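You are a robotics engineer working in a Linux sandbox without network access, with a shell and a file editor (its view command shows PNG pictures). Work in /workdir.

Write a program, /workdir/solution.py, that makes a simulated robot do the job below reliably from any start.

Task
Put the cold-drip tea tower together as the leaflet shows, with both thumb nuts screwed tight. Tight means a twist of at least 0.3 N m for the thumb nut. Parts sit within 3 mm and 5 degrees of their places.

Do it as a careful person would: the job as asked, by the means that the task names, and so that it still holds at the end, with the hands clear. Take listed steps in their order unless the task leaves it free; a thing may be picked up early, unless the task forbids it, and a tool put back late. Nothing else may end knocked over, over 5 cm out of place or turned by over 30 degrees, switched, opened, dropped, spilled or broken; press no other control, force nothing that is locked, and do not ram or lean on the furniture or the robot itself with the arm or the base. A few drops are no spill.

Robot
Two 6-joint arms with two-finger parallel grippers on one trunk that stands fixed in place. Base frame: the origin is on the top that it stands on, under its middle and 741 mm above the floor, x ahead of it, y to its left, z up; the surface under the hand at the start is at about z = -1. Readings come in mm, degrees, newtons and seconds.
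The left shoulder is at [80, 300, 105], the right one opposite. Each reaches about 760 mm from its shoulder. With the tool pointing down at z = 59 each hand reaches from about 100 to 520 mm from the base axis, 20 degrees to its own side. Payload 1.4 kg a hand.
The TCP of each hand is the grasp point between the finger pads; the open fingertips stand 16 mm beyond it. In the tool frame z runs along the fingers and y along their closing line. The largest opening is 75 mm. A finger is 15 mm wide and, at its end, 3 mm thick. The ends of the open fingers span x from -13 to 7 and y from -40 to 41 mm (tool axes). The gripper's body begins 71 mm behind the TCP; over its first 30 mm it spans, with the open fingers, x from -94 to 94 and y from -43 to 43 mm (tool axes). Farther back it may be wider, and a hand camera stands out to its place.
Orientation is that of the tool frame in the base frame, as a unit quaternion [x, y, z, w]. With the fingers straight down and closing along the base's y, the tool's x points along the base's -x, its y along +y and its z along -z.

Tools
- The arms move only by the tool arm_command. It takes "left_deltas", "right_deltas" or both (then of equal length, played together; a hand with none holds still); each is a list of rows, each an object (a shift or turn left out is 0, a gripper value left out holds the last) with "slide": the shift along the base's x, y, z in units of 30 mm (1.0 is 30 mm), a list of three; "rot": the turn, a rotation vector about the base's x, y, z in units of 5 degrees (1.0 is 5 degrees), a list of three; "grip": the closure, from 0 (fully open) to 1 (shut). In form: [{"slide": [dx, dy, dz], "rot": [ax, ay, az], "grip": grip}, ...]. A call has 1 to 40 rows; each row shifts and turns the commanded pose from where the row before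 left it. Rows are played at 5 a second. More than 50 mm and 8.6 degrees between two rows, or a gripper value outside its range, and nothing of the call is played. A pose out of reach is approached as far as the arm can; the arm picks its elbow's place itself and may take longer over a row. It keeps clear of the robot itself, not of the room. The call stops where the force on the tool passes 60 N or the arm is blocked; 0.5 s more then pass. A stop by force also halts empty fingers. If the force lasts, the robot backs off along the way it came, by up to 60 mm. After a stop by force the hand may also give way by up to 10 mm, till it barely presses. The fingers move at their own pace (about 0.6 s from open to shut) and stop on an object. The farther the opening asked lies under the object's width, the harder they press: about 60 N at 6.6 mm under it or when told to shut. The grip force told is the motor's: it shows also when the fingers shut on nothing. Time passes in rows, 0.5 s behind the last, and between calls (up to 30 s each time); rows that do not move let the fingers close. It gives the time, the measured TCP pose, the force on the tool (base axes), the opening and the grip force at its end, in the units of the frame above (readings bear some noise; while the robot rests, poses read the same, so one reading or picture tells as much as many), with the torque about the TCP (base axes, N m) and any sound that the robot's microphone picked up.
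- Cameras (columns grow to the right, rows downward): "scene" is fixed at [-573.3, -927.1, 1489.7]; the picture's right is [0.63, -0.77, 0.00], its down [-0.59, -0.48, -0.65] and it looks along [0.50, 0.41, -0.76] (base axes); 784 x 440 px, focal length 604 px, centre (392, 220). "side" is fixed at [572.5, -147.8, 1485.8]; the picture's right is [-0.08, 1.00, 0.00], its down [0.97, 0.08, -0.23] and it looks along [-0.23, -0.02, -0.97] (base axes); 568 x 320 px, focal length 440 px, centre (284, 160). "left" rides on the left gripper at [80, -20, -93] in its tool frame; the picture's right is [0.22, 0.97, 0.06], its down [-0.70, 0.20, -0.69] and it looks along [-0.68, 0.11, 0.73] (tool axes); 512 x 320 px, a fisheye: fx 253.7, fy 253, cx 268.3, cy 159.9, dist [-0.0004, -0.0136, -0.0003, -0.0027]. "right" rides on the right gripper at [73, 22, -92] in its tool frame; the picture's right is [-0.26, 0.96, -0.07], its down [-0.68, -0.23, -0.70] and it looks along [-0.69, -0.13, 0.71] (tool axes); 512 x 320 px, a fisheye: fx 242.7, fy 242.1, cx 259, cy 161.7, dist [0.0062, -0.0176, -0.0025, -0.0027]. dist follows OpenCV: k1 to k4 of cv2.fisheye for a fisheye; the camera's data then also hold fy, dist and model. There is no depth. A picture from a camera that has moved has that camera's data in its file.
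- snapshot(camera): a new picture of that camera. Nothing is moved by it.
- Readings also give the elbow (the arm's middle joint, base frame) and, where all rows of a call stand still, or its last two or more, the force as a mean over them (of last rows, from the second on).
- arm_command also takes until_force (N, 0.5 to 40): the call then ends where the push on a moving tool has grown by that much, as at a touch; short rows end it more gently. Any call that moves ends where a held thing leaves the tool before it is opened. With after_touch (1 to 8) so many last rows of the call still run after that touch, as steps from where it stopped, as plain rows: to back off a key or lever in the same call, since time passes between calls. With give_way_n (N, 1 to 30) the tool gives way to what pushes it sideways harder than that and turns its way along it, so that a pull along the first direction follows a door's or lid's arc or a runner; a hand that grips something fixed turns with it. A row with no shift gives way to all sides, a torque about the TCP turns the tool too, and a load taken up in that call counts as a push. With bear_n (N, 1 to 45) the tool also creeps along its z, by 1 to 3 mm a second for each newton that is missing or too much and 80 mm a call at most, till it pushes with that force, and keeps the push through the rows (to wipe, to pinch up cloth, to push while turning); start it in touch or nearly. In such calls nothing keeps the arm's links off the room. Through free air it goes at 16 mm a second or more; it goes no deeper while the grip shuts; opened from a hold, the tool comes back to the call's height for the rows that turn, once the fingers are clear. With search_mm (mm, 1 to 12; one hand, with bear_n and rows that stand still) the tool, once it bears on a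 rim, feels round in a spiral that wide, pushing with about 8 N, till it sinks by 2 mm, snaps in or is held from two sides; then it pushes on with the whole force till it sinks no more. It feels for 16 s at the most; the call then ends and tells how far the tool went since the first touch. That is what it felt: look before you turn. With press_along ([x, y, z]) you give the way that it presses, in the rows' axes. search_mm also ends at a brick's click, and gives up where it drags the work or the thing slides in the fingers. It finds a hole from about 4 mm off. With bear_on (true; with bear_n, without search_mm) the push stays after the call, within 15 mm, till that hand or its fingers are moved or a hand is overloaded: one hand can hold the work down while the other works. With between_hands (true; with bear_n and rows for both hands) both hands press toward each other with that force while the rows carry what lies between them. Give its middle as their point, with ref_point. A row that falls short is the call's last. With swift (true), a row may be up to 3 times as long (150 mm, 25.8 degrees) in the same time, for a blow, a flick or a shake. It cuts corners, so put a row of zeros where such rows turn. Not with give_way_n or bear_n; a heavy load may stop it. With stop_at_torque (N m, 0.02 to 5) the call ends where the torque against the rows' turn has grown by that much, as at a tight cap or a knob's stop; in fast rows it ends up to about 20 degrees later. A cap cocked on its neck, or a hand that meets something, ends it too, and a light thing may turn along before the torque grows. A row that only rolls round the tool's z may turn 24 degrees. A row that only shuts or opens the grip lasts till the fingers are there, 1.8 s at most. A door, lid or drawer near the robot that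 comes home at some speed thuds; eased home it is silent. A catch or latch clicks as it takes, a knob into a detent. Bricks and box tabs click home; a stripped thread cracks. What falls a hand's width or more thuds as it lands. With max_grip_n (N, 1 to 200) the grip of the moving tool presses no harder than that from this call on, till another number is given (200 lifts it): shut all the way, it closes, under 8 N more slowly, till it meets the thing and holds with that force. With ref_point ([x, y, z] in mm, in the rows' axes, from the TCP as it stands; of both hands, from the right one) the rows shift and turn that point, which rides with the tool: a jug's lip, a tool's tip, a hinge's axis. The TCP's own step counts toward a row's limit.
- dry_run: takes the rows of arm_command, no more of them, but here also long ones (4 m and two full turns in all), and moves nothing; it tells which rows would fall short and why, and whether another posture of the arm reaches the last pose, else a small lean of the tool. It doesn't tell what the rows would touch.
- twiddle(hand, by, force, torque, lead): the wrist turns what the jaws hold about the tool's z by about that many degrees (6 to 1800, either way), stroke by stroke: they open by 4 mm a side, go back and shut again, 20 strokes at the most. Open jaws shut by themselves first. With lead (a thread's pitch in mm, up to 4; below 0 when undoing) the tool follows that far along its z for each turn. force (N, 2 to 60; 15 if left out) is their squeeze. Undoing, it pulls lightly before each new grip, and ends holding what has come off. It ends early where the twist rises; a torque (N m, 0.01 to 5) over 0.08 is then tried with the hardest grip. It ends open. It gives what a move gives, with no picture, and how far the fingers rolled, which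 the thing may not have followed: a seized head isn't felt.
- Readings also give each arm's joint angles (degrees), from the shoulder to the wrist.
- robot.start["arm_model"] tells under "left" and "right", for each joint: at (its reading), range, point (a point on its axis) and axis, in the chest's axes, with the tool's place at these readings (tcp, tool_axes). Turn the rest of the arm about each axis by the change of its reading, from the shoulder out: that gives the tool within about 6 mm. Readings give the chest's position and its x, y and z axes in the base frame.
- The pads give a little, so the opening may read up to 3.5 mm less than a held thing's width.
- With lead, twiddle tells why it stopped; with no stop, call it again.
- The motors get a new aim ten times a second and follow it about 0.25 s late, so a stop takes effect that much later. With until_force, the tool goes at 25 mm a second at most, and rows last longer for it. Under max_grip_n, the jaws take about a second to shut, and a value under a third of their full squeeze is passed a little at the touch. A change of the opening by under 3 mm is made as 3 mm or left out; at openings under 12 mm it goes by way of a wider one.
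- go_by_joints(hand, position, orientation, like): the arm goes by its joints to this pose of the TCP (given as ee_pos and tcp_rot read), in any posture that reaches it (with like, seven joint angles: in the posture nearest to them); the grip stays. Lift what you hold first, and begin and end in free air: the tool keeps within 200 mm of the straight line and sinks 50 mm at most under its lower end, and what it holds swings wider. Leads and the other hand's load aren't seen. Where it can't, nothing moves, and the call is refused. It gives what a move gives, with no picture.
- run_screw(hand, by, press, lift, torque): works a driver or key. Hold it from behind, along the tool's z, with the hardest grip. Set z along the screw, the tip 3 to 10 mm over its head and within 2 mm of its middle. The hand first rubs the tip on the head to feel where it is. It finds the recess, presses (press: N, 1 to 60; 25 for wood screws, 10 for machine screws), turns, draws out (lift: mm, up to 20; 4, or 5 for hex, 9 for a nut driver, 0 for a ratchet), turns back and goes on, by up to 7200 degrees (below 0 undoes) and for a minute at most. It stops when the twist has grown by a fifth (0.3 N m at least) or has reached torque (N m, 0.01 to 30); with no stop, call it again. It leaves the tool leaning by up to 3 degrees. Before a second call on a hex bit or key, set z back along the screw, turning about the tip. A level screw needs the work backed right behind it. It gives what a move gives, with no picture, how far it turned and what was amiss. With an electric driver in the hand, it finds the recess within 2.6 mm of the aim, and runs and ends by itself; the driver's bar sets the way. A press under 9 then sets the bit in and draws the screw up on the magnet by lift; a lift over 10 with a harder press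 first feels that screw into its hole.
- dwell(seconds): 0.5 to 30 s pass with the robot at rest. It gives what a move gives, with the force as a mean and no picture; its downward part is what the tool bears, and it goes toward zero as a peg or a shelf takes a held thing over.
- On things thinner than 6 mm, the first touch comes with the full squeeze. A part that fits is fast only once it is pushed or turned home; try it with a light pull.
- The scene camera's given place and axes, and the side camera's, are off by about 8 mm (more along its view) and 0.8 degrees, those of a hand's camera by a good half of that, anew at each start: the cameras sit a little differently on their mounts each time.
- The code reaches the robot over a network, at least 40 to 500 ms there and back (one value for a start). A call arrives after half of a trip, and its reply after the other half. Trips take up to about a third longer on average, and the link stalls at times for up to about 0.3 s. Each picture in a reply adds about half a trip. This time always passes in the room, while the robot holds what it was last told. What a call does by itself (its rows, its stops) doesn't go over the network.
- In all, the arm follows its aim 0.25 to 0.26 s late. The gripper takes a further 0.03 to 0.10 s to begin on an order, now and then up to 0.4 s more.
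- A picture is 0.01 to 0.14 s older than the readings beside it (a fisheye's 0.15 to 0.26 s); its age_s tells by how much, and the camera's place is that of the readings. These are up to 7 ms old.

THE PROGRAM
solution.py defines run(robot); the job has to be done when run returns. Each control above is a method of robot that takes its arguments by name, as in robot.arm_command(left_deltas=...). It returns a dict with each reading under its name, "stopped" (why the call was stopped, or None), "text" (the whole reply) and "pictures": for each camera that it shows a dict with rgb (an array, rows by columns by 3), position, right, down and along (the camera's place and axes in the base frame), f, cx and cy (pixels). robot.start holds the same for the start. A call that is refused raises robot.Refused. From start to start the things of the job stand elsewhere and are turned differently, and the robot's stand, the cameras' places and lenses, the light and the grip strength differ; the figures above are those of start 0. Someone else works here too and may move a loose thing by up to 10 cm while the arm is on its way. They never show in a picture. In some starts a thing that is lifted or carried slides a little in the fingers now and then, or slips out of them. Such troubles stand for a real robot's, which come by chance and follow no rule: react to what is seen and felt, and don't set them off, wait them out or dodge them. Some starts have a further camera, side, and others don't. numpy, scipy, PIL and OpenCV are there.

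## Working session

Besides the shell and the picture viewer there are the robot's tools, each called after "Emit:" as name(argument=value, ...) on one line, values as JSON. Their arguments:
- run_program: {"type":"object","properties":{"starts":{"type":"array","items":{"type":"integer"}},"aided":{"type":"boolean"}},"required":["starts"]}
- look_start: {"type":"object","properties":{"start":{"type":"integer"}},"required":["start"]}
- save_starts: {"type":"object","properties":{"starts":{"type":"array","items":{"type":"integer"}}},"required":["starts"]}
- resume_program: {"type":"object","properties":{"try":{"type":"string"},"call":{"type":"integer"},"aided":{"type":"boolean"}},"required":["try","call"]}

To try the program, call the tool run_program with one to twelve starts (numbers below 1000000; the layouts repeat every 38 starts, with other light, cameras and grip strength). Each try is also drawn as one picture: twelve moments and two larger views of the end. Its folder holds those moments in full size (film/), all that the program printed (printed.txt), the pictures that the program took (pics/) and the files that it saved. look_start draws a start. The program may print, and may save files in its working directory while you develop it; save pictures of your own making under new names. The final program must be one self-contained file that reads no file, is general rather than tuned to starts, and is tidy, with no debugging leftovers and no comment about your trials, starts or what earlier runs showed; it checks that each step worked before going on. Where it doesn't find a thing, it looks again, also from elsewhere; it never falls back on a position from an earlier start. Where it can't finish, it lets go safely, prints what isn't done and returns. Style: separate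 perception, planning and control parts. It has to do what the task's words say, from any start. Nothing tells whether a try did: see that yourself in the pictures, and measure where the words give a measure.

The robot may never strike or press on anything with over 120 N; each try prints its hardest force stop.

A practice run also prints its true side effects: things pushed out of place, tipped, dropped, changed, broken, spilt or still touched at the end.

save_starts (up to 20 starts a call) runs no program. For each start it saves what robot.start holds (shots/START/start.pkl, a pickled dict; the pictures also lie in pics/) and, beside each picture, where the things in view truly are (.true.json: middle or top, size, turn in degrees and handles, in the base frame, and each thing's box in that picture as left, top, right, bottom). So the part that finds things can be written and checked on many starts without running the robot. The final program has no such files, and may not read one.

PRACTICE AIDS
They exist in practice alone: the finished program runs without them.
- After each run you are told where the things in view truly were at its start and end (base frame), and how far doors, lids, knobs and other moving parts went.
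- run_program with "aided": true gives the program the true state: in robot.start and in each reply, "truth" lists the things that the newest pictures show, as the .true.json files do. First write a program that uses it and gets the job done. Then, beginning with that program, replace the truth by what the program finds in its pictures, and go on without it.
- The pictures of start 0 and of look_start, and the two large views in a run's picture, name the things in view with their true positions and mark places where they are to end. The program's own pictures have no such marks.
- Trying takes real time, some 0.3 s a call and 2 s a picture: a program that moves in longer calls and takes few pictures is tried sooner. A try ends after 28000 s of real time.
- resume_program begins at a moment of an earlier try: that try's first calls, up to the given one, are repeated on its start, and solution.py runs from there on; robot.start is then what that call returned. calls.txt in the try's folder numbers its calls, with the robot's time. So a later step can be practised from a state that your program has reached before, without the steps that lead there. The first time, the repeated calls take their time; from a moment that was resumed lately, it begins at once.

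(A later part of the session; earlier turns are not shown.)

```bash
cd /workdir && cat src/m_paths.py src/n_plans.py
```

```text
# =============================================================================
# Planning: obstacles and paths
# =============================================================================

def sphere_distance(points, spheres):
    """The distance from each point to the nearest of some spheres."""
    centres = spheres[..., :3]
    square = (norm(points)[..., None] ** 2 - 2 * points @ centres.swapaxes(-1, -2)
              + norm(centres)[..., None, :] ** 2)
    return (np.sqrt(np.abs(square)) - spheres[..., None, :, 3]).min(-1)


class Workspace:
    """What one arm has to keep clear of: table, parts, trunk, other arm, itself and the room's heaps."""

    # The room for fingertips, fingers, palm with camera, arm, hand against own arm, and all against heaps.
    NEEDED = np.array([0.5, 1.5, 3.0, 12.0, 10.0, 1.0])
    WELCOME = np.array([4.0, 6.0, 10.0, 20.0, 15.0, 12.0])
    # The further room for these on the way; then that for a carried part, for it against heaps, and for the joints.
    ON_THE_WAY = np.array([24, 24, 24, 18, 4, 12, 24, 12, 0.0])
    FAR = 70.0

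    def __init__(self, belief, heaps, hand, joints):
        self.belief, self.heaps, self.hand = belief, heaps, hand
        self.frames = {part: belief.frame(part, joints) for part in belief.parts if part.carrier != hand}
        self.spheres = self.robot_spheres(joints[other_hand(hand)])

    def robot_spheres(self, other_joints):
        links = self.belief.links(other_hand(self.hand), other_joints)
        return np.r_[TRUNK_BODY, np.r_[arm_body(links), moved(links[-1], ROUGH_HAND_BODY)] + [0, 0, 0, 8]]

    def with_other(self, joints):
        """This workspace with the other arm in another posture."""
        other = copy.copy(self)
        other.spheres = self.robot_spheres(joints)
        return other

    def changed(self, frames):
        """This workspace with some parts elsewhere, or (for None) without them."""
        other = copy.copy(self)
        other.frames = {part: at for part, at in {**self.frames, **frames}.items() if at is not None}
        return other

    def room(self, spheres):
        """The distances from each sphere to the nearest solid and to the nearest heap."""
        points, scale = spheres[..., :3].reshape(-1, 3), self.belief.scale
        best = np.minimum(points[:, 2] - self.belief.level, sphere_distance(points, self.spheres))
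        for part, frame in self.frames.items():
            local = (points - frame[:3, 3]) @ frame[:3, :3] / scale
            near = (norm(local[:, :2]) < part.shape.radius + self.FAR) & (local[:, 2] < part.shape.height + self.FAR)
            if near.any():
                best[near] = np.minimum(best[near], scale * part.shape.distance(local[near]))
        heaps = np.min([heap.distance(points) for heap in self.heaps], 0)
        return np.reshape([best, heaps], (2,) + spheres.shape[:-1]) - spheres[..., 3]

    def margins(self, q, gap):
        """For a stack of postures, the room of each piece of the arm beyond what it needs."""
        links, mount = self.belief.links(self.hand, q), self.belief.mount(self.hand)
        spheres = hand_body(gap, mount)
        hand, arm = moved(links[-1], spheres), arm_body(links)
        room, heaps = self.room(np.concatenate([hand, arm[:, 2:]], 1))
        group = np.full(room.shape[1], 3)
        group[:len(spheres)] = np.digitize(-spheres[:, 2], [0, 70])
        rough = hand[:, spheres[:, 3] > 9]
        rough = np.concatenate([rough, hand[:, [0, len(FINGER_BODY)]]], 1)
        own = (sphere_distance(rough[..., :3], arm[:, :13]) - rough[..., 3]).min(1)
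        return np.stack([room[:, group == i].min(1) for i in range(4)] + [own, heaps.min(1)], 1) - self.NEEDED

    def strain(self, tools, gap, where=True):
        """How awkward it is to have the tool at these poses; infinite where it cannot be."""
        q, room = self.belief.joints_for(self.hand, tools)
        reached = np.flatnonzero((room > 0.5 * DEG) & where)
        cost = np.full(room.size, np.inf)
        for some in np.array_split(reached, len(reached) // 300 + 1) if len(reached) else []:
            margins = self.margins(q.reshape(-1, 6)[some], gap)
            tight = np.exp(-margins.clip(0) / self.WELCOME).sum(1) + np.exp(-room.ravel()[some] / (5 * DEG))
            cost[some] = np.where(margins.min(1) > 0, tight, np.inf)
        return cost.reshape(room.shape)

    def clearance(self, q, gap, load):
        """The margins of postures on the way; load holds the spheres of a carried part in the tool frame."""
        model, carried = self.belief.models[self.hand], np.full((len(q), 2), 999.0)
        if load is not None:
            links = self.belief.links(self.hand, q)
            spheres = moved(links[-1], load)
            own = sphere_distance(spheres[..., :3], arm_body(links)[:, :13]) - spheres[..., 3]
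            carried = np.minimum(self.room(spheres), own).min(2).T
        back, spare = model.solve(model.tool(q))
        return np.c_[self.margins(q, gap), carried, np.where(np.abs(back - q).max(1) < 1e-3, 300 * spare, -99)]

    def path(self, start, goal, gap, load=None):
        """A clear way between two postures as one posture for each row, slow where it is narrow."""
        clearance = functools.partial(self.clearance, gap=gap, load=load)
        for share, slope, tries in ((1, 0.3, 250), (0.8, 0.15, 400), (0.5, 0.06, 600)):
            corners = PathFinder(clearance, start, goal, share * self.ON_THE_WAY, slope).find(tries)
            if corners is not None:
                line, bends = densified(corners)
                pace = np.clip(6 + 0.9 * clearance(line)[:, [0, 1, 2, 3, 6]].min(1), 6, 45 if load is None else 32)
                return timed(self.belief.models[self.hand], line, np.minimum(pace, 9 / (bends + 0.01)))
        return None


JOINT_LEVER = np.array([500.0, 500, 400, 260, 200, 130])


def joint_distance(a, b):
    """About how far the hand travels between two postures."""
    return norm((a - b) * JOINT_LEVER)


def densified(corners):
    """Closely spaced postures along a path, and how sharply it bends at each."""
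    line = np.concatenate([corners[:1]] + [np.linspace(a, b, 2 + int(joint_distance(a, b) / 8))[1:]
                                           for a, b in zip(corners, corners[1:])])
    ways = unit(np.diff(line, axis=0) * JOINT_LEVER)
    return line, np.r_[1.3, norm(np.diff(ways, axis=0)), 1.3]


def timed(model, line, pace, speed_up=9.0):
    """Postures a row apart along a line, within a pace (mm a row) at each point and eased between them."""
    tools = model.tool(line)
    steps = np.array([step_between(*pair) for pair in zip(tools, tools[1:])])
    lengths = np.max([norm(steps[:, :3]), 340 * norm(steps[:, 3:]), joint_distance(line[1:], line[:-1]) / 1.5], 0)
    along = np.r_[0, np.cumsum(lengths)]
    pace = np.sqrt((pace ** 2 + 2 * speed_up * np.abs(along - along[:, None])).min(1))
    rows = np.r_[0, np.cumsum(lengths * 2 / (pace[1:] + pace[:-1]))]
    ticks = np.linspace(0, rows[-1], 2 + int(rows[-1]))[1:]
    return np.array([np.interp(ticks, rows, joint) for joint in line.T]).T


class PathFinder:
    """Finds a joint path by growing trees from both ends, then shortens it."""

    def __init__(self, clearance, start, goal, margins, slope):
        self.clearance, self.margins, self.slope = clearance, margins, slope
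        self.ends, self.rng = np.array([start, goal]), np.random.default_rng(0)
        self.end_room = clearance(self.ends) - 1

    def free(self, a, b):
        """The clear stretch from a towards b; less room is asked near the path's ends."""
        line = np.linspace(a, b, 2 + int(joint_distance(a, b) / 12))
        away = np.maximum(joint_distance(line[:, None], self.ends) - 15, 0)
        needed = np.minimum(self.margins, (self.end_room + self.slope * away[..., None]).min(1))
        blocked = np.flatnonzero((self.clearance(line) < needed).any(1))
        return (True, b) if not len(blocked) else (False, line[max(blocked[0] - 2, 0)])

    def grow(self, tree, target):
        nodes = np.array([node for node, _ in tree])
        nearest = int(np.argmin(joint_distance(nodes, target)))
        reached, end = self.free(nodes[nearest], target)
        if not reached and joint_distance(end, nodes[nearest]) < 10:
            return None
        tree.append((end, nearest))
        return reached

    def find(self, tries):
        if self.free(*self.ends)[0]:
            return list(self.ends)
        trees = [[(end, -1)] for end in self.ends]
        for attempt in range(tries):
            near, far = trees[attempt % 2], trees[1 - attempt % 2]
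            centre = near[self.rng.integers(len(near))][0]
            spread = self.rng.choice([40, 100, 220]) / JOINT_LEVER
            target = np.clip(self.rng.normal(centre, spread), Kinematics.LOW, Kinematics.HIGH)
            if self.grow(near, target) is not None and self.grow(far, near[-1][0]):
                return self.shorten(self.branch(trees[0])[::-1] + self.branch(trees[1])[1:])
        return None

    @staticmethod
    def branch(tree):
        path, index = [], len(tree) - 1
        while index >= 0:
            node, index = tree[index]
            path.append(node)
        return path

    def shorten(self, path):
        for _ in range(40):
            if len(path) < 3:
                break
            i, j = np.sort(self.rng.choice(len(path) - 1, 2, replace=False))
            s, t = np.clip(self.rng.uniform(-0.3, 1.3, 2), 0, 1)
            a, b = path[i] + s * (path[i + 1] - path[i]), path[j] + t * (path[j + 1] - path[j])
            if self.free(a, b)[0]:
                path = path[:i + 1] + [a] * int(s > 0) + [b] * int(t < 1) + path[j + 1:]
        return path


# =============================================================================
# Planning: the leaflet's steps, grasps and transfers
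# =============================================================================

# Where a part's foot ends in the base's frame (x, z), the height at which it meets
# its guide, and how well it has to be lined up there.
Step = collections.namedtuple("Step", "name kind x z entry tolerance")
LOWER_DECK = POST_TOP + SHELF_THICKNESS
UPPER_DECK = LOWER_DECK + SLEEVE_LENGTH + SHELF_THICKNESS
STEPS = [
    Step("carafe", "carafe", 0, RECESS_FLOOR, SLAB_TOP, 0.8),
    Step("lower shelf", "shelf", 0, POST_TOP, ROD_TOP, 0.7),
    Step("short beaker", "short beaker", 0, LOWER_DECK - BEAKER_FOOT, LOWER_DECK, 0.8),
    Step("leaf press", "press", 0, LOWER_DECK + 3, LOWER_DECK + 51, 1.0),
    Step("first sleeve", "sleeve", -ROD_X, LOWER_DECK, ROD_TOP, 0.6),
    Step("second sleeve", "sleeve", ROD_X, LOWER_DECK, ROD_TOP, 0.6),
    Step("upper shelf", "shelf", 0, UPPER_DECK - SHELF_THICKNESS, ROD_TOP, 0.7),
    Step("first thumb nut", "nut", -ROD_X, ROD_TOP - 7, ROD_TOP, 0.6),
    Step("second thumb nut", "nut", ROD_X, ROD_TOP - 7, ROD_TOP, 0.6),
    Step("tall beaker", "tall beaker", 0, UPPER_DECK - BEAKER_FOOT, UPPER_DECK, 0.8),
    Step("lid", "lid", 0, UPPER_DECK + 71, UPPER_DECK + 79, 0.8)]

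# A part's width between the pads, the heights on it that the fingertips may come down to,
# and the squeeze.
Handle = collections.namedtuple("Handle", "width heights squeeze")
HANDLES = {"carafe": Handle(39, (70,), 30), "shelf": Handle(20, (2,), 200),
           "short beaker": Handle(50, (30, 40), 30), "tall beaker": Handle(58, (36, 50, 64), 30),
           "press": Handle(14, (50,), 200), "lid": Handle(16, (17.5,), 200),
           "sleeve": Handle(18, (24, 38), 200), "nut": Handle(28, (2.5,), 200),
           "base": Handle(18, (35, 55, 75), 200)}
STAND_OFF, LIFT, HOVER = 55.0, 36.0, 10.0
TILTS = np.arange(-55, 76, 5) * DEG

Transfer = collections.namedtuple("Transfer", "cost hand part grasp site")


class Site(collections.namedtuple("Site", "carrier local drop tolerance")):
    """A place for a part on the base or the table, which it comes down to over some height."""

    def frame(self, belief):
        return belief.carrier_frame(self.carrier, None) @ self.local


def site_of(step, belief):
    return Site(belief.base, pose(np.array([step.x, 0, step.z]) * belief.scale),
                (step.entry - step.z) * belief.scale, step.tolerance)


def opening(kind, scale, spare):
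    return min(HANDLES[kind].width * scale + (0.7 if kind == "shelf" else 1) * spare, 75)


def hold(point, heading, tilt):
    """The tool pose with the pads over a point and the fingertips at its height."""
    rotation = tool_rotation(heading, tilt)
    tips = (FINGER_OUTLINE[1:5] @ rotation[2]).min()
    return pose(np.subtract(point, np.r_[(rotation @ PAD)[:2], tips]), rotation)


def spins(kind):
    """The turns about its axis that leave a part the same."""
    return upright((0, 0, 0), np.arange(0, 360, 180 if kind == "shelf" else 7.5) * DEG)


def holds(kind, scale):
    """Tool poses in a part's frame, and a cost for each."""
    if kind == "shelf":
        angles = np.array([45, 55, 65, 75, 90, 105, 115, 125, 135]) * DEG
        spots = [((26.8 * scale * np.cos(a), 26.8 * scale * np.sin(a), 2), a + side)
                 for a in angles for side in (-np.pi / 2, np.pi / 2)]
    else:
        spots = [((0, 0, height * scale), 0) for height in HANDLES[kind].heights]
    tools = np.array([hold(point, heading, tilt) for point, heading in spots for tilt in TILTS])
    return tools, np.tile(0.4 * (TILTS < 0) + 0.3 * (TILTS - 25 * DEG) ** 2, len(spots))


def backed(tools, distance):
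    return shifted(tools, -distance * tools[..., :3, 2])


def worst_strain(stages, where=True):
    """The greatest strain over stages of (workspace, tool poses, opening)."""
    cost = np.where(where, np.zeros(stages[0][1].shape[:-2]), np.inf)
    for space, tools, gap in stages:
        cost = np.maximum(cost, space.strain(tools, gap, np.isfinite(cost)))
    return cost


def ways_out(tools):
    """Shifts by which open fingers may leave a part: up, along themselves, or level."""
    along = tools[..., :3, 2]
    return [32 * EZ + 0 * along, -45 * along, -40 * unit(along * [1, 1, 0]) + 6 * EZ]


def pick_strain(space, part, tools, where=True):
    scale = space.belief.scale
    stages = [(space, backed(tools, d), opening(part.kind, scale, 20)) for d in (0, 20, STAND_OFF)]
    stages.append((space.changed({part: None}), shifted(tools, LIFT * EZ), opening(part.kind, scale, 0)))
    return worst_strain(stages, where)


def place_strain(space, part, site, tools, where=True):
    scale = space.belief.scale
    before, after = space.changed({part: None}), space.changed({part: site.frame(space.belief)})
    heights = np.linspace(site.drop + HOVER, 0, 2 + int(site.drop / 30))[:-1]
    stages = [(before, shifted(tools, z * EZ), opening(part.kind, scale, 0)) for z in heights]
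    gap = opening(part.kind, scale, 14)
    cost = worst_strain(stages + [(after, tools, gap)], where)
    leave = [worst_strain([(after, shifted(tools, share * way), gap) for share in (1, 0.4)], np.isfinite(cost))
             for way in ways_out(tools)]
    return np.maximum(cost, np.min(leave, 0))


def plan_transfer(space, part, site, whim):
    """The best way for one hand to take a part to a site; whim gives a random cost for each hold."""
    tools, liking = holds(part.kind, space.belief.scale)
    grasps, releases = (frame @ spins(part.kind) @ tools[:, None]
                        for frame in (space.frames[part], site.frame(space.belief)))
    reached = (space.belief.joints_for(space.hand, grasps)[1] > 0).any(1, keepdims=True)
    place = place_strain(space, part, site, releases, reached).min(1, keepdims=True)
    cost = liking[:, None] + place + pick_strain(space, part, grasps, np.isfinite(place)) + whim(grasps.shape[:2])
    return Transfer(cost.min(), space.hand, part, grasps.reshape(-1, 4, 4)[cost.argmin()], site)


def plan_release(space, part, site):
    """The strain and the tool pose for bringing a part to a site as it now sits in the hand."""
    tools = site.frame(space.belief) @ spins(part.kind) @ inverse(space.belief.local(part))
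    cost = place_strain(space, part, site, tools)
    return cost.min(), tools[cost.argmin()]


def tool_for(part, local, goal, rotation):
    """The tool pose, turned about as given, that brings a held part to a goal."""
    if part.kind == "shelf":
        return max(goal @ spins(part.kind) @ inverse(local), key=lambda tool: (tool[:3, :3] * rotation).sum())
    axis = np.cross(rotation @ local[:3, 2], goal[:3, 2])
    rotation = turn(unit(axis) * np.arcsin(min(norm(axis), 1))) @ rotation
    return pose(goal[:3, 3] - rotation @ local[:3, 3], rotation)


def free_sites(space, part, near):
    """Places on the table with room for a part and the fingers, the roomiest and nearest first."""
    belief = space.belief
    spots = grid((170, -480), (520, 480), 25).reshape(-1, 3)
    others = [each for each in belief.parts if each.carrier == TABLE and each is not part]
    room = np.min([beside_parts(belief, others, spots)] + [at_cells(heap.side, spots) for heap in space.heaps], 0)
    room = room - part.shape.radius * belief.scale
    merit = np.where(room > (12 if part.kind == "shelf" else 30), np.minimum(room, 90) - norm(spots - near) / 6, -np.inf)
    for _ in range(8):
        best = merit.argmax()
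        if np.isfinite(merit[best]):
            for yaw in (0, 90, 45, 135) if part.kind == "shelf" else (0,):
                yield Site(TABLE, upright(spots[best], yaw * DEG), 0.0, 4.0)
        merit[norm(spots - spots[best]) < 90] = -np.inf


class Planner:
    """Chooses hands and holds.  Each arm is planned for with the other one parked."""

    MIDDLE = np.array([320.0, 0.0, 0.0])

    def __init__(self, spaces, variety=0):
        self.spaces, self.belief = spaces, spaces[0].belief
        self.whim = functools.partial(np.random.default_rng(variety).uniform, 0, 0.4 * variety)

    def direct(self, parts, site, elsewhere=None):
        plans = [plan_transfer(space.changed(elsewhere or {}), part, site, self.whim)
                 for space in self.spaces for part in parts]
        return min(plans, key=lambda plan: plan.cost)

    def route(self, parts, site):
        """The first transfer on the way of one of these parts to a site: direct, or by way of the table."""
        best = self.direct(parts, site)
        for part in parts:
            for stop in free_sites(self.spaces[0], part, self.MIDDLE):
                if best.cost < 4.5:
                    break
                onward = self.direct([part], site, {part: stop.frame(self.belief)})
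                if onward.cost + 2 < best.cost:
                    first = self.direct([part], stop)
                    best = min(best, first._replace(cost=max(first.cost, onward.cost) + 2), key=lambda plan: plan.cost)
        return best if np.isfinite(best.cost) else None

    def post_holds(self, space, sides=(-ROD_X, ROD_X)):
        """Tool poses that hold a post of the base or a sleeve on it, their approaches and their strain."""
        belief = self.belief
        frame, gap = belief.frame(belief.base), opening("base", belief.scale, 20)
        sleeved = all(part.carrier is belief.base for part in belief.kit if part.kind == "sleeve")
        heights = HANDLES["base"].heights + (LOWER_DECK + 20, LOWER_DECK + 40) * sleeved
        tools = np.array([hold((0, 0, z * belief.scale), 0, tilt) for z in heights for tilt in np.r_[-55:90:10] * DEG])
        tools = np.array([frame @ pose(x * belief.scale * EX) @ spins("sleeve")[:, None] @ tools for x in sides])
        tools = tools.reshape(-1, 4, 4)
        there = space.strain(tools, gap)
        ways = np.array(ways_out(tools)[1:])
        costs = np.array([worst_strain([(space, shifted(tools, share * way), gap) for share in (1.3, 0.5)],
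                                       np.isfinite(there)) for way in ways])
        return tools, 1.3 * ways[costs.argmin(0), np.arange(len(tools))], np.maximum(there, costs.min(0))

    def drag(self):
        """A hold on a post, and a clear shift that slides the base towards the middle of the table."""
        belief, plans = self.belief, []
        frame = belief.frame(belief.base)
        others = [part for part in belief.parts if part.carrier == TABLE and part is not belief.base]
        outline = apply(frame, belief.scale * grid((-105, -60), (105, 60), 15).reshape(-1, 3))
        for space, angle in itertools.product(self.spaces, (0, -0.5, 0.5, -1, 1)):
            shift = 35 * turn_about(EZ, angle) @ unit((self.MIDDLE - frame[:3, 3]) * [1, 1, 0])
            if beside_parts(belief, others, outline + shift).min() > 10:
                tools, ways, cost = self.post_holds(space)
                tower = {part: shifted(at, shift) for part, at in space.frames.items() if part not in others}
                after = [(space.changed(tower), shifted(tools, shift + share * ways), 38) for share in (0, 1)]
                cost = cost + worst_strain(after, np.isfinite(cost)) + tools[:, 2, 3] / 100 + abs(angle)
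                cost -= (tools[:, :3, 3] - frame[:3, 3]) @ unit(shift) / 100
                i = cost.argmin()
                plans.append((cost[i], PostHold(space.hand, tools[i], ways[i]), shift))
        cost, *plan = min(plans, key=lambda plan: plan[0], default=[np.inf])
        if not np.isfinite(cost):
            raise Trouble("the tower is out of reach and cannot be pulled nearer")
        return plan

    def screwing(self, step):
        """The longest stroke of one hand on a step's nut for which the other hand can hold the tower."""
        belief, plans = self.belief, []
        centre = apply(belief.frame(belief.base), np.array([step.x, 0, UPPER_DECK]) * belief.scale + NUT_GRIP)
        headings = np.arange(180, -181, -2.5) * DEG
        for space, other in (self.spaces, self.spaces[::-1]):
            turns = np.array([[hold(centre, heading, tilt) for heading in headings] for tilt in NUT_TILTS])
            stages = [(space, turns, 42), (space, shifted(turns, 25 * EZ), 42)]
            clear = np.isfinite(worst_strain(stages, belief.joints_for(space.hand, turns)[1] > 2.5 * DEG))
            tools, ways, cost = self.post_holds(other)
            cost = cost + 1.0 * (norm(tools[:, :2, 3] - centre[:2]) < 50) + self.whim(len(cost))
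            for _ in range(10 if clear.any() else 0):
                i = cost.argmin()
                if np.isfinite(cost[i]):
                    beside = space.with_other(belief.joints_for(other.hand, tools[i])[0])
                    for tilt, strain in zip(NUT_TILTS, beside.strain(turns, 42, clear)):
                        run = longest_run(strain < 2.5)
                        if len(run) > 12:
                            plans.append((cost[i] + strain[run].mean() + 100 / len(run),
                                          PostHold(other.hand, tools[i], ways[i]),
                                          Stroke(space.hand, tilt, *headings[run[[0, -1]]])))
                cost[norm(backed(tools, 120)[:, :3, 3] - backed(tools[i], 120)[:3, 3]) < 60] = np.inf
        return min(plans, key=lambda plan: plan[0])[1:] if plans else None


PostHold = collections.namedtuple("PostHold", "hand tool way_out")
Stroke = collections.namedtuple("Stroke", "hand tilt first last")
NUT_GRIP, NUT_TILTS = np.array([0, 0, 4.0]), np.arange(25, 70, 10) * DEG


def longest_run(flags):
    """The indices of the longest unbroken run of true values."""
    labels, count = ndimage.label(flags)
    return max((np.flatnonzero(labels == i + 1) for i in range(count)), key=len, default=[])
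```

```bash
cd /workdir && cat src/s_control.py src/t_scout.py
```

```text
# =============================================================================
# Control: moving the arms and taking pictures
# =============================================================================

class Arm:
    """Moves one arm to true poses, making up for the lag of its soft joints."""

    LAG = np.array([0.1, 0.1, 0.08, 0.2, 0.25, 0.25]) * DEG
    MOST_ROWS = 40

    def __init__(self, robot, belief, hand):
        self.robot, self.belief, self.hand, self.model = robot, belief, hand, belief.models[hand]
        self.reply, self.command = robot.start, self.model.rest
        self.read_joints, self.slack, self.lag = self.model.rest_joints, 0.0, np.zeros(6)

    @property
    def joints(self):
        return self.read_joints + self.slack * np.eye(6)[0]

    @property
    def tool(self):
        return self.belief.tool(self.hand, self.joints)

    @property
    def gap(self):
        return self.reply[self.hand + "_finger_gap"]

    @property
    def twist(self):
        """The torque against a clockwise turn, seen from above."""
        return self.reply[self.hand + "_moment"][2]

    def note(self, tool, passed=()):
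        """Takes in a pose as read; the first joint, which bears no weight, trails within its play."""
        q = self.model.solve(tool)[0]
        for change in np.diff([self.read_joints[0], *passed, q[0]]):
            self.slack = np.clip(self.slack - change, -ArmModel.PLAY[0], ArmModel.PLAY[0])
        self.belief.arm_moved(self.hand, joint_distance(q, self.read_joints))
        self.read_joints = q

    def send(self, rows, passed=(), **options):
        """Plays rows and tells whether all of them ran."""
        self.reply = self.robot.arm_command(**{self.hand + "_deltas": rows}, **options)
        self.note(read_pose(self.reply, self.hand), passed)
        if self.reply["stopped"] or "out of reach" in self.reply["text"]:
            self.command, self.lag = read_pose(self.reply, self.hand), np.zeros(6)
            return False
        return True

    def play(self, joints, **options):
        """Passes through postures, one a row, and tells whether it got to the last."""
        bias = self.model.solve(self.command)[0] - self.joints - self.lag
        bias, before, aims = np.clip(bias, -1.5 * DEG, 1.5 * DEG), self.joints, []
        for q in joints:
            self.lag = np.clip(self.lag + 0.7 * (q - before), -self.LAG, self.LAG)
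            bias, before = bias * np.exp(-joint_distance(q, before) / 60), q
            aims.append(q + self.lag + bias)
        rows, command = [], self.command
        for aim in self.model.tool(aims):
            step, command = step_between(command, aim), aim
            count = 1 + int(max(norm(step[:3]) / 49, norm(step[3:]) / (8.5 * DEG)))
            rows += count * [{"slide": (step[:3] / count / 30).tolist(), "rot": (step[3:] / count / (5 * DEG)).tolist()}]
        self.command = command
        return all(self.send(rows[i:i + self.MOST_ROWS], joints[i:i + self.MOST_ROWS - 1, 0], **options)
                   for i in range(0, len(rows), self.MOST_ROWS))

    def glide(self, goal, pace=5.0, **options):
        """Moves the tool in a straight line and tells whether it got there."""
        start = self.tool
        step = step_between(start, goal)
        count = 1 + int(max(norm(step[:3]), 100 * norm(step[3:])) / pace)
        return self.trace(nudged(start, np.outer(np.arange(1, count + 1) / count, step)), **options)

    def trace(self, tools, **options):
        joints, room = self.belief.joints_for(self.hand, tools)
        if room.min() < -2 * DEG:
            raise Trouble(f"a move is out of the {self.hand} arm's reach")
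        return self.play(joints, **options)

    def settle(self, goal, tolerance, point=PAD, tries=4):
        """Corrects the pose until a point of the tool reads within a tolerance of its goal."""
        for _ in range(tries):
            if norm(apply(self.tool, point) - apply(goal, point)) < tolerance:
                break
            self.glide(nudged(self.tool, 0.75 * step_between(self.tool, goal)))

    def open_to(self, gap):
        self.send([{"grip": float(np.clip(1 - gap / 75, 0, 1))}])

    def shut(self, squeeze):
        self.send([{"grip": 1.0}], max_grip_n=squeeze)


class Rig:
    """Both arms and their cameras, with all that is known about the scene."""

    SETTLING_TIME = 0.4

    def __init__(self, robot):
        self.robot, self.belief = robot, Belief(robot.start)
        self.tracker, self.heaps = Tracker(self.belief), {"room": unknown_room()}
        self.arms = {hand: Arm(robot, self.belief, hand) for hand in HANDS}
        self.lenses = {hand: Lens(robot.start["pictures"][hand]) for hand in HANDS}
        self.finger_looks = dict.fromkeys(HANDS, 4)

    @property
    def joints(self):
        return {hand: arm.joints for hand, arm in self.arms.items()}

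    def frame(self, part):
        return self.belief.frame(part, self.joints)

    def held(self, hand):
        return next((part for part in self.belief.kit if part.carrier == hand), None)

    def workspace(self, hand):
        return Workspace(self.belief, list(self.heaps.values()), hand, self.joints)

    def planner(self, variety=0):
        return Planner([self.workspace(hand).with_other(parked(other_hand(hand))) for hand in HANDS], variety)

    def go(self, hand, goal):
        """Takes an arm, with what it holds, to a posture."""
        arm, part = self.arms[hand], self.held(hand)
        if joint_distance(arm.joints, goal) < 12:
            return
        load = moved(self.belief.local(part), part.shape.body * self.belief.scale) if part else None
        path = self.workspace(hand).path(arm.joints, goal, arm.gap, load)
        if path is None:
            raise Trouble(f"there is no clear way for the {hand} arm")
        if not arm.play(path):
            raise Trouble(f"the {hand} arm was stopped on its way: {arm.reply['stopped']}")

    def reach(self, hand, tool):
        q, room = self.belief.joints_for(hand, tool)
        if room < -1 * DEG:
            raise Trouble(f"a pose is out of the {hand} arm's reach")
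        self.go(hand, q)

    def park(self, hand):
        self.go(hand, parked(hand))

    def withdraw(self, hand):
        """Takes open fingers away from what they stand at, by the clearest straight way."""
        arm, space = self.arms[hand], self.workspace(hand)
        ways = np.array(ways_out(arm.tool))
        tools = shifted(arm.tool, np.r_[ways, (ways[:1] + ways[1:]) / 2][:, None] * np.linspace(0.2, 1.8, 9)[:, None])
        q, room = self.belief.joints_for(hand, tools)
        margins = space.margins(q.reshape(-1, 6), arm.gap) + [0, 0, 0, 0, 20, 20]
        margins = np.where(room > 0, margins.min(1).reshape(room.shape), -99)
        merit = 3 * np.minimum.accumulate(margins, 1).clip(None, 4) + margins.clip(None, 20) + 0.1 * np.arange(9)
        arm.glide(tools.reshape(-1, 4, 4)[merit.argmax()])

    def view(self, hand, picture=None):
        return View(hand, self.lenses[hand], self.joints, {name: arm.gap for name, arm in self.arms.items()}, picture)

    def look(self, hand, unsure=()):
        """Takes a picture and brings the belief up to date with it."""
        time.sleep(self.SETTLING_TIME)
        arm, shot = self.arms[hand], self.robot.snapshot(camera=hand)["pictures"][hand]
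        arm.note(camera_pose(shot) @ inverse(arm.model.bracket))
        view = self.view(hand, Picture(shot["rgb"]))
        if self.finger_looks[hand]:
            self.tracker.fit(view, [FINGERS])
            self.finger_looks[hand] -= int(view.match(FINGERS).seen)
        self.tracker.update(view, unsure)
        return view


# =============================================================================
# Control: looking round
# =============================================================================

class Scout:
    """Takes the hand cameras over the table to find the parts and the free room."""

    WHOLE_TABLE = grid((30, -700), (660, 720), 45).reshape(-1, 3)
    TALLEST_PART = 105.0

    def __init__(self, rig):
        self.rig, self.belief, self.tracker = rig, rig.belief, rig.tracker
        self.views, self.rng = [], np.random.default_rng(0)

    def sweep(self, hand, spots, most, least_gain, views):
        """Takes pictures of spots from new places for as long as they add enough to the given views."""
        rig, views = self.rig, list(views)
        if not len(spots):
            return
        rig.park(other_hand(hand))
        viewpoints = Viewpoints(rig.workspace(hand), rig.view(hand), self.rng)
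        for _ in range(most):
            posture, gain = viewpoints.best(spots, views, rig.joints[hand])
            if gain < least_gain:
                break
            rig.go(hand, posture)
            views.append(rig.look(hand))
            self.views.append(views[-1])

    def sweep_both(self, spots, most, least_gain, border=0.0):
        for hand in sorted(HANDS, key=lambda hand: -joint_distance(self.rig.joints[hand], parked(hand))):
            own = spots[:, 1] * (1 if hand == "left" else -1) >= -border
            self.sweep(hand, spots[own], most, least_gain, self.views)

    def finder(self):
        return Finder(self.tracker, self.views)

    def survey(self):
        """Finds the base from high up, then the other parts from nearer by."""
        rig, belief = self.rig, self.belief
        for hand, arm in rig.arms.items():
            self.tracker.fit(rig.view(hand, Picture(rig.robot.start["pictures"][hand]["rgb"])), [FINGERS])
            arm.trace(rising(belief, hand, arm.joints), until_force=25)
            rig.park(hand)
        for most in (6, 3, 3):
            self.sweep_both(self.WHOLE_TABLE, most, 0, border=120)
            self.finder().locate([belief.base])
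            if belief.base.located:
                break
        else:
            raise Trouble("the tower's base is nowhere to be seen")
        for hand in HANDS[::-1]:
            slab = apply(rig.frame(belief.base), grid((-120, -70), (120, 70), 35).reshape(-1, 3) + SLAB_TOP * EZ)
            self.sweep(hand, slab, 3, 0.12 * len(slab), [view for view in self.views if view.hand == hand])
        rig.heaps["unseen parts"] = Heap(True, self.TALLEST_PART, self.TALLEST_PART)
        self.search(belief.kit[1:], self.WHOLE_TABLE, measure_room=True)
        self.review()
        rig.heaps = {"room": measured_room(self.finder(), 30)}

    def search(self, parts, area, measure_room=False):
        """Looks closer at whatever stands in an area, and again from elsewhere, until the parts are found."""
        belief = self.belief
        small = [part for part in parts if part.shape.radius < 50]
        for attempt in range(4):
            finder = self.finder()
            finder.locate([part for part in parts if part not in small and not part.located])
            if measure_room:
                self.rig.heaps["room"] = measured_room(finder, 50)
            for part in small:
                part.carrier = None
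            if attempt:
                open_ground = at_cells(self.rig.heaps["room"].side, area) > -60
                self.sweep_both(area[open_ground], 3, 0)
            sites = [frame[:3, 3] for frame in self.finder().guesses("nut")[:len(small)]]
            sites += [belief.frame(part)[:3, 3] for part in parts if part.located and part.kind == "board"]
            around = np.r_[np.c_[arc(45)[::28, :2], np.zeros(6)], [[0, 0, 95]]]
            self.sweep_both((np.reshape(sites, (-1, 1, 3)) + around).reshape(-1, 3), 5, 0.2 * len(around))
            self.finder().locate([part for part in parts if part not in small and not part.located])
            self.finder().locate(small)
            if all(part.located for part in parts):
                return
        raise Trouble("not to be seen: " + ", ".join(part.kind for part in parts if not part.located))

    def find_again(self, part, last_seen):
        """Looks round the place from which a part has gone."""
        rig, belief = self.rig, self.belief
        reach = 130 + part.shape.radius
        parts = [each for each in belief.parts if (part.kind, each.kind, each.carrier) == ("board", "sleeve", TABLE)]
        height = 350 if part is belief.base else self.TALLEST_PART
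        for each in [part] + parts:
            each.carrier = None
        rig.heaps["unseen parts"] = Heap(norm((CELLS - last_seen)[..., :2]) < reach, height, height)
        area = grid(last_seen[:2] - reach, last_seen[:2] + reach, reach / 4).reshape(-1, 3)
        self.views = []
        try:
            self.sweep_both(area, 3, 0.08 * len(area), border=100)
            self.search([part] + parts, 2 * area - last_seen * [1, 1, 0])
        finally:
            del rig.heaps["unseen parts"]

    def review(self):
        """Goes through all views once more, now that it is known what they show."""
        belief = self.belief
        belief.covariance = np.diag(belief.SPREAD ** 2) / 4
        for part in belief.parts:
            belief.loosen(part, on_table(2, 1 * DEG))
        for view in self.views[::-1]:
            belief.arm_moved(view.hand, np.inf)
            self.tracker.fit(view, belief.parts)
        for hand in HANDS:
            for view in [view for view in self.views if view.hand == hand][-4:]:
                self.tracker.fit(view, [FINGERS])
```

```bash
cd /workdir && cat src/u_handling.py src/v_job.py
```

```text
# =============================================================================
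# Control: picking, placing, and screwing
# =============================================================================

class Gone(Trouble):
    """A part is not where it was believed to be."""

    def __init__(self, part):
        super().__init__(f"the {part.kind} is not where it was")
        self.part = part


class Handler:
    """Carries out planned transfers under the hand's own camera."""

    GRASPED = np.array([0.8, 0.5, 0.8, 0.7 * DEG, 2 * DEG, 0.7 * DEG])
    SEATED = np.array([0.8, 0.8, 1.5, 1 * DEG, 1 * DEG, 0.5 * DEG])
    PROBE = 6.0

    def __init__(self, rig):
        self.rig, self.belief = rig, rig.belief

    def grips(self, hand, kind):
        """Whether the fingers stand as far apart as they do on this kind of part."""
        return -6 < self.rig.arms[hand].gap - HANDLES[kind].width * self.belief.scale < 6

    def reach_over(self, hand, tool, heights):
        """Goes to the first of some heights over a pose at which the arm is at ease."""
        tools = shifted(tool, np.outer(heights, EZ))
        strain = self.rig.workspace(hand).strain(tools, self.rig.arms[hand].gap)
        self.rig.reach(hand, tools[np.append(strain[:-1] < 1.5, True).argmax()])

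    def find(self, hand, part):
        """Looks at a part that the hand is coming to, and tells whether it shows."""
        before = self.rig.frame(part)
        self.belief.loosen(part, on_table(1, 0.5 * DEG))
        match = self.rig.look(hand, [part]).match(part)
        if match.missed:
            raise Gone(part)
        if norm((self.rig.frame(part) - before)[:3, 3]) > 10:
            raise Trouble(f"the {part.kind} has shifted")
        return match.seen

    def pick(self, plan):
        rig, belief, hand, part = self.rig, self.belief, plan.hand, plan.part
        arm, held = rig.arms[hand], inverse(rig.frame(part)) @ plan.grasp
        rig.park(other_hand(hand))
        arm.open_to(opening(part.kind, belief.scale, 20))
        self.reach_over(hand, backed(plan.grasp, STAND_OFF), (60, 30, 0))
        seen = self.find(hand, part)
        rig.reach(hand, backed(rig.frame(part) @ held, STAND_OFF))
        for distance in (30, 0):
            if not arm.glide(backed(rig.frame(part) @ held, distance), until_force=20):
                raise Trouble(f"the hand met something near the {part.kind}")
            seen |= self.find(hand, part)
        if not seen:
            raise Gone(part)
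        arm.settle(rig.frame(part) @ held, 0.8)
        arm.shut(HANDLES[part.kind].squeeze)
        if not self.grips(hand, part.kind):
            arm.open_to(opening(part.kind, belief.scale, 20))
            raise Trouble(f"the fingers did not close properly on the {part.kind}")
        frame, across = rig.frame(part), arm.tool[:3, 1]
        frame = shifted(frame, across * ((arm.tool - frame @ held)[:3, 3] @ across))
        belief.put(part, hand, frame, np.zeros(6), rig.joints)
        belief.loosen(part, self.GRASPED * (3 if part.kind == "shelf" else 1), PAD)
        for _ in range(2):
            short = LIFT - (rig.frame(part) - frame)[2, 3]
            if short > 8:
                arm.glide(shifted(arm.tool, short * EZ))
                self.watch(hand)

    def watch(self, hand):
        """Looks how the held part sits now."""
        part = self.rig.held(hand)
        if not self.grips(hand, part.kind):
            raise Gone(part)
        self.rig.look(hand)

    def place(self, hand, site):
        """Brings the held part down on a site and lets go of it."""
        rig, belief, part = self.rig, self.belief, self.rig.held(hand)
        strain, release = plan_release(rig.workspace(hand), part, site)
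        if not np.isfinite(strain):
            raise Trouble(f"the {part.kind} cannot be put in place as it is held")
        self.reach_over(hand, release, site.drop + np.array([35, 22, HOVER]))
        fitting = Fitting(self, hand, site, release[:3, :3])
        try:
            fitting.enter()
            fitting.lower()
        except Trouble:
            if self.grips(hand, part.kind):
                fitting.move(site.drop + HOVER, 4)
                raise
            if not fitting.entered:
                raise
        self.let_go(hand, site)

    def let_go(self, hand, site):
        rig, belief, part = self.rig, self.belief, self.rig.held(hand)
        frame = rig.frame(part)
        rig.arms[hand].open_to(opening(part.kind, belief.scale, 14))
        if site.carrier == TABLE:
            belief.put(part, TABLE, upright((*frame[:2, 3], belief.level), yaw_of(frame)), on_table(2, 1 * DEG))
        else:
            belief.put(part, site.carrier, site.frame(belief), self.SEATED)
            belief.loosen(belief.base, on_table(0.5, 0.3 * DEG))
        rig.withdraw(hand)
        rig.look(hand, [part])

    def set_down(self, hand):
        """Puts the held part on a free place of the table."""
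        rig, part = self.rig, self.rig.held(hand)
        space = rig.workspace(hand)
        for site in free_sites(space, part, Planner.MIDDLE + (150 if hand == "left" else -150) * EY):
            if np.isfinite(plan_release(space, part, site)[0]):
                return self.place(hand, site)
        raise Trouble(f"there is no room to put the {part.kind} down")

    def take_post(self, plan, squeeze):
        rig, belief, arm = self.rig, self.belief, self.rig.arms[plan.hand]
        held = inverse(rig.frame(belief.base)) @ plan.tool
        rig.park(other_hand(plan.hand))
        arm.open_to(opening("base", belief.scale, 20))
        rig.reach(plan.hand, shifted(plan.tool, plan.way_out))
        for share in (0.4, 0):
            self.find(plan.hand, belief.base)
            if not arm.glide(shifted(rig.frame(belief.base) @ held, share * plan.way_out), until_force=20):
                raise Trouble("the hand met something near the post")
        self.find(plan.hand, belief.base)
        arm.settle(rig.frame(belief.base) @ held, 0.7)
        arm.shut(squeeze)
        belief.loosen(belief.base, on_table(1, 0.5 * DEG))
        if not self.grips(plan.hand, "base"):
            self.leave_post(plan)
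            raise Trouble("the fingers did not close properly on the post")

    def leave_post(self, plan):
        arm = self.rig.arms[plan.hand]
        arm.open_to(opening("base", self.belief.scale, 20))
        arm.glide(shifted(arm.tool, plan.way_out))
        self.belief.loosen(self.belief.base, on_table(1, 0.5 * DEG))
        self.rig.look(plan.hand)

    def drag_base(self, plan, shift):
        """Slides the tower over the table by one of its posts."""
        belief, arm = self.belief, self.rig.arms[plan.hand]
        self.take_post(plan, 200)
        start = arm.tool
        try:
            for share in (0.5, 1):
                before = arm.tool
                arm.glide(shifted(start, share * shift), 2, until_force=35)
                belief.base.local = shifted(belief.base.local, (arm.tool - before)[:3, 3] * [1, 1, 0])
                belief.loosen(belief.base, on_table(3, 2 * DEG))
                self.rig.look(plan.hand)
        finally:
            self.leave_post(plan)


class Fitting:
    """Lines a held part up with its site and lowers it, looking after each move."""

    def __init__(self, handler, hand, site, rotation):
        self.handler, self.rig, self.belief = handler, handler.rig, handler.belief
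        self.hand, self.arm, self.part = hand, self.rig.arms[hand], self.rig.held(hand)
        self.site, self.rotation = site, rotation
        self.aside, self.entered = np.zeros(3), False

    def tool_at(self, height):
        goal = shifted(self.site.frame(self.belief), self.aside + height * EZ)
        return tool_for(self.part, self.belief.local(self.part), goal, self.rotation)

    def misfit(self):
        """How far the part's foot, or each hole of a shelf, is from its place."""
        frame, goal = self.rig.frame(self.part), self.site.frame(self.belief)
        points = np.outer([-ROD_X, ROD_X] if self.part.kind == "shelf" else [0], EX) * self.belief.scale
        return apply(frame, points) - apply(goal, points * np.sign(frame[:3, 0] @ goal[:3, 0])) - self.aside

    def move(self, height, pace, **options):
        """Takes the part to a height over its place, and tells how much higher it has stayed."""
        self.arm.glide(self.tool_at(height), pace, **options)
        if self.site.carrier != TABLE and height < self.site.drop:
            self.belief.loosen(self.belief.base, on_table(1.2, 0.6 * DEG))
        self.handler.watch(self.hand)
        return self.misfit()[:, 2].max() - height

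    def line_up(self):
        site, height = self.site, self.site.drop + 3.5
        for _ in range(6):
            self.arm.glide(self.tool_at(height), 3, until_force=20)
            self.arm.settle(self.tool_at(height), site.tolerance, self.belief.local(self.part)[:3, 3])
            self.handler.watch(self.hand)
            if norm(self.misfit()[:, :2]).max() < site.tolerance:
                break

    def enter(self):
        """Tries the part on its guide, and a little to the side if it does not go in."""
        self.handler.watch(self.hand)
        for aside in (0 * EX, 0 * EX, EX, -EX, EY, -EY):
            self.aside = 1.5 * aside
            self.line_up()
            depth = min(Handler.PROBE, self.site.drop)
            self.entered = not depth or self.move(self.site.drop - depth, 1.5, until_force=20) < depth - 2.5
            if self.entered:
                self.aside = np.zeros(3)
                return
        raise Trouble(f"the {self.part.kind} does not go in")

    def lower(self):
        """Slides the part down to its seat, easing it off where it sticks."""
        snags = 0
        while self.misfit()[:, 2].mean() > 1.5:
            height = self.misfit()[:, 2].mean()
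            height = height - 40 if height > 48 else -1
            if self.move(height, 4 if height > 0 else 2.5, until_force=20) > 5:
                snags += 1
                if snags > 3:
                    raise Trouble(f"the {self.part.kind} sticks above its seat")
                self.move(self.misfit()[:, 2].mean() + 3, 2)
            elif height < 0:
                break


class Screwer:
    """Turns a thumb nut down, stroke by stroke, while the other hand holds the tower."""

    RISING, TIGHT, ENOUGH = 0.24, 0.5, 0.42

    def __init__(self, handler, nut, stroke):
        self.handler, self.rig, self.belief = handler, handler.rig, handler.belief
        self.nut, self.stroke, self.arm = nut, stroke, handler.rig.arms[stroke.hand]
        self.gap, self.twists = opening("nut", self.belief.scale, 13), []

    def tools(self, spacing, lift=0.0):
        stroke, centre = self.stroke, self.rig.frame(self.nut)[:3, 3] + NUT_GRIP + lift * EZ
        headings = np.linspace(stroke.first, stroke.last, 2 + int((stroke.first - stroke.last) / spacing))
        return np.array([hold(centre, heading, stroke.tilt) for heading in headings])

    @property
    def height(self):
        """How far the nut still is above the shelf."""
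        return self.belief.local(self.nut)[2, 3] - UPPER_DECK * self.belief.scale

    def grip(self):
        self.belief.loosen(self.nut, np.array([0, 0, 0.4, 0, 0, 0]))
        self.belief.loosen(self.belief.base, on_table(0.6, 0.3 * DEG))
        self.rig.look(self.stroke.hand)
        self.arm.settle(self.tools(np.pi)[0], 0.8, tries=2)
        self.arm.shut(200)
        if not self.handler.grips(self.stroke.hand, "nut"):
            raise Trouble("the fingers did not close properly on the nut")

    def turn_freely(self):
        """One quick stroke; tells whether the nut still runs easily."""
        return self.arm.trace(self.tools(7 * DEG)[1:], stop_at_torque=0.2) and self.arm.twist < self.RISING

    def turn_with_feeling(self):
        """One stroke in small steps; tells whether the twist has stayed at that of a tight nut."""
        for tool in self.tools(5 * DEG)[1:]:
            self.arm.trace(tool[None])
            self.twists.append(self.arm.twist)
            if sum(self.twists[-3:]) > 3 * self.TIGHT:
                return True
        return sum(twist > self.ENOUGH for twist in self.twists[-40:]) >= 6

    def swing_back(self):
        self.arm.open_to(self.gap)
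        tools = self.tools(7 * DEG)
        nearest = (tools[:, :3, :3] * self.arm.tool[:3, :3]).sum((1, 2)).argmax()
        self.arm.trace(tools[nearest::-1])

    def tighten(self):
        rig, arm, hand, easy = self.rig, self.arm, self.stroke.hand, True
        arm.open_to(self.gap)
        rig.reach(hand, self.tools(np.pi, 25)[0])
        rig.look(hand)
        arm.glide(self.tools(np.pi)[0], 3, until_force=20)
        try:
            for _ in range(int(10 * 2 * np.pi / (self.stroke.first - self.stroke.last))):
                self.grip()
                if easy:
                    easy = self.turn_freely() or self.height > 2
                elif self.turn_with_feeling():
                    return
                self.swing_back()
            raise Trouble("the nut does not get tight")
        finally:
            arm.open_to(self.gap)
            rig.withdraw(hand)


# =============================================================================
# The job
# =============================================================================

class Job:
    """Goes through the leaflet's steps, checks each, and tries again after trouble."""

    TRIES = 7

    def __init__(self, rig):
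        self.rig, self.belief = rig, rig.belief
        self.scout, self.handler = Scout(rig), Handler(rig)
        self.to_do = list(STEPS)

    def part_at(self, step):
        seat = site_of(step, self.belief).local[:3, 3]
        return next((part for part in self.belief.parts if part.carrier is self.belief.base
                     and part.kind == step.kind and norm(self.belief.local(part)[:3, 3] - seat) < 30), None)

    def fit_part(self, step, variety):
        """Brings a part to a step's seat, by way of the table or with the tower pulled nearer if need be."""
        rig, site = self.rig, site_of(step, self.belief)
        for _ in range(8):
            parts = [part for part in self.belief.parts if part.kind == step.kind and part.carrier == TABLE]
            if not parts:
                raise Trouble(f"there is no {step.kind} on the table")
            plan = rig.planner(variety).route(parts, site)
            if plan is None:
                self.handler.drag_base(*rig.planner().drag())
                continue
            self.handler.pick(plan)
            self.handler.place(plan.hand, plan.site)
            if plan.site is site:
                return self.confirm(plan.hand, plan.part)
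        raise Trouble(f"the {step.name} cannot be brought within reach")

    def confirm(self, hand, part):
        """Looks from further places at a part that did not show on its seat."""
        for _ in range(3):
            if part.misses:
                seat = self.rig.frame(part)[:3, 3]
                self.scout.sweep(hand, seat + grid((-30, -30), (30, 30), 30).reshape(-1, 3), 1, 0, self.scout.views[-2:])
        if part.misses > 2:
            raise Gone(part)

    def screw(self, step, variety):
        for _ in range(4):
            plan = self.rig.planner(variety).screwing(step)
            if plan:
                self.handler.take_post(plan[0], 30)
                try:
                    return Screwer(self.handler, self.part_at(step), plan[1]).tighten()
                finally:
                    self.handler.leave_post(plan[0])
            self.handler.drag_base(*self.rig.planner().drag())
        raise Trouble(f"the {step.name} cannot be reached for turning")

    def recover(self, trouble):
        """Empties the hands, takes them clear, and looks for parts that have gone."""
        rig, gone = self.rig, [trouble.part] if isinstance(trouble, Gone) else []
        for hand in HANDS:
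            part = rig.held(hand)
            if part and self.handler.grips(hand, part.kind):
                self.handler.set_down(hand)
            elif part:
                gone = [part]
        places = {part: rig.frame(part)[:3, 3] for part in gone}
        for part in gone:
            part.carrier = None
        for hand in HANDS:
            if joint_distance(rig.joints[hand], parked(hand)) > 50:
                rig.withdraw(hand)
        for part in gone:
            self.scout.find_again(part, places[part])

    def carry_out(self, step):
        trouble = None
        for attempt in range(self.TRIES):
            try:
                if trouble:
                    self.recover(trouble)
                if not self.part_at(step):
                    self.fit_part(step, max(attempt - 1, 0))
                if step.kind == "nut":
                    self.screw(step, attempt)
                return
            except Trouble as error:
                trouble = error
                print(f"{step.name}: {error}")
        raise trouble

    def assemble(self):
        while self.to_do:
            self.carry_out(self.to_do[0])
            del self.to_do[0]
        for hand in HANDS:
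            self.rig.park(hand)
```

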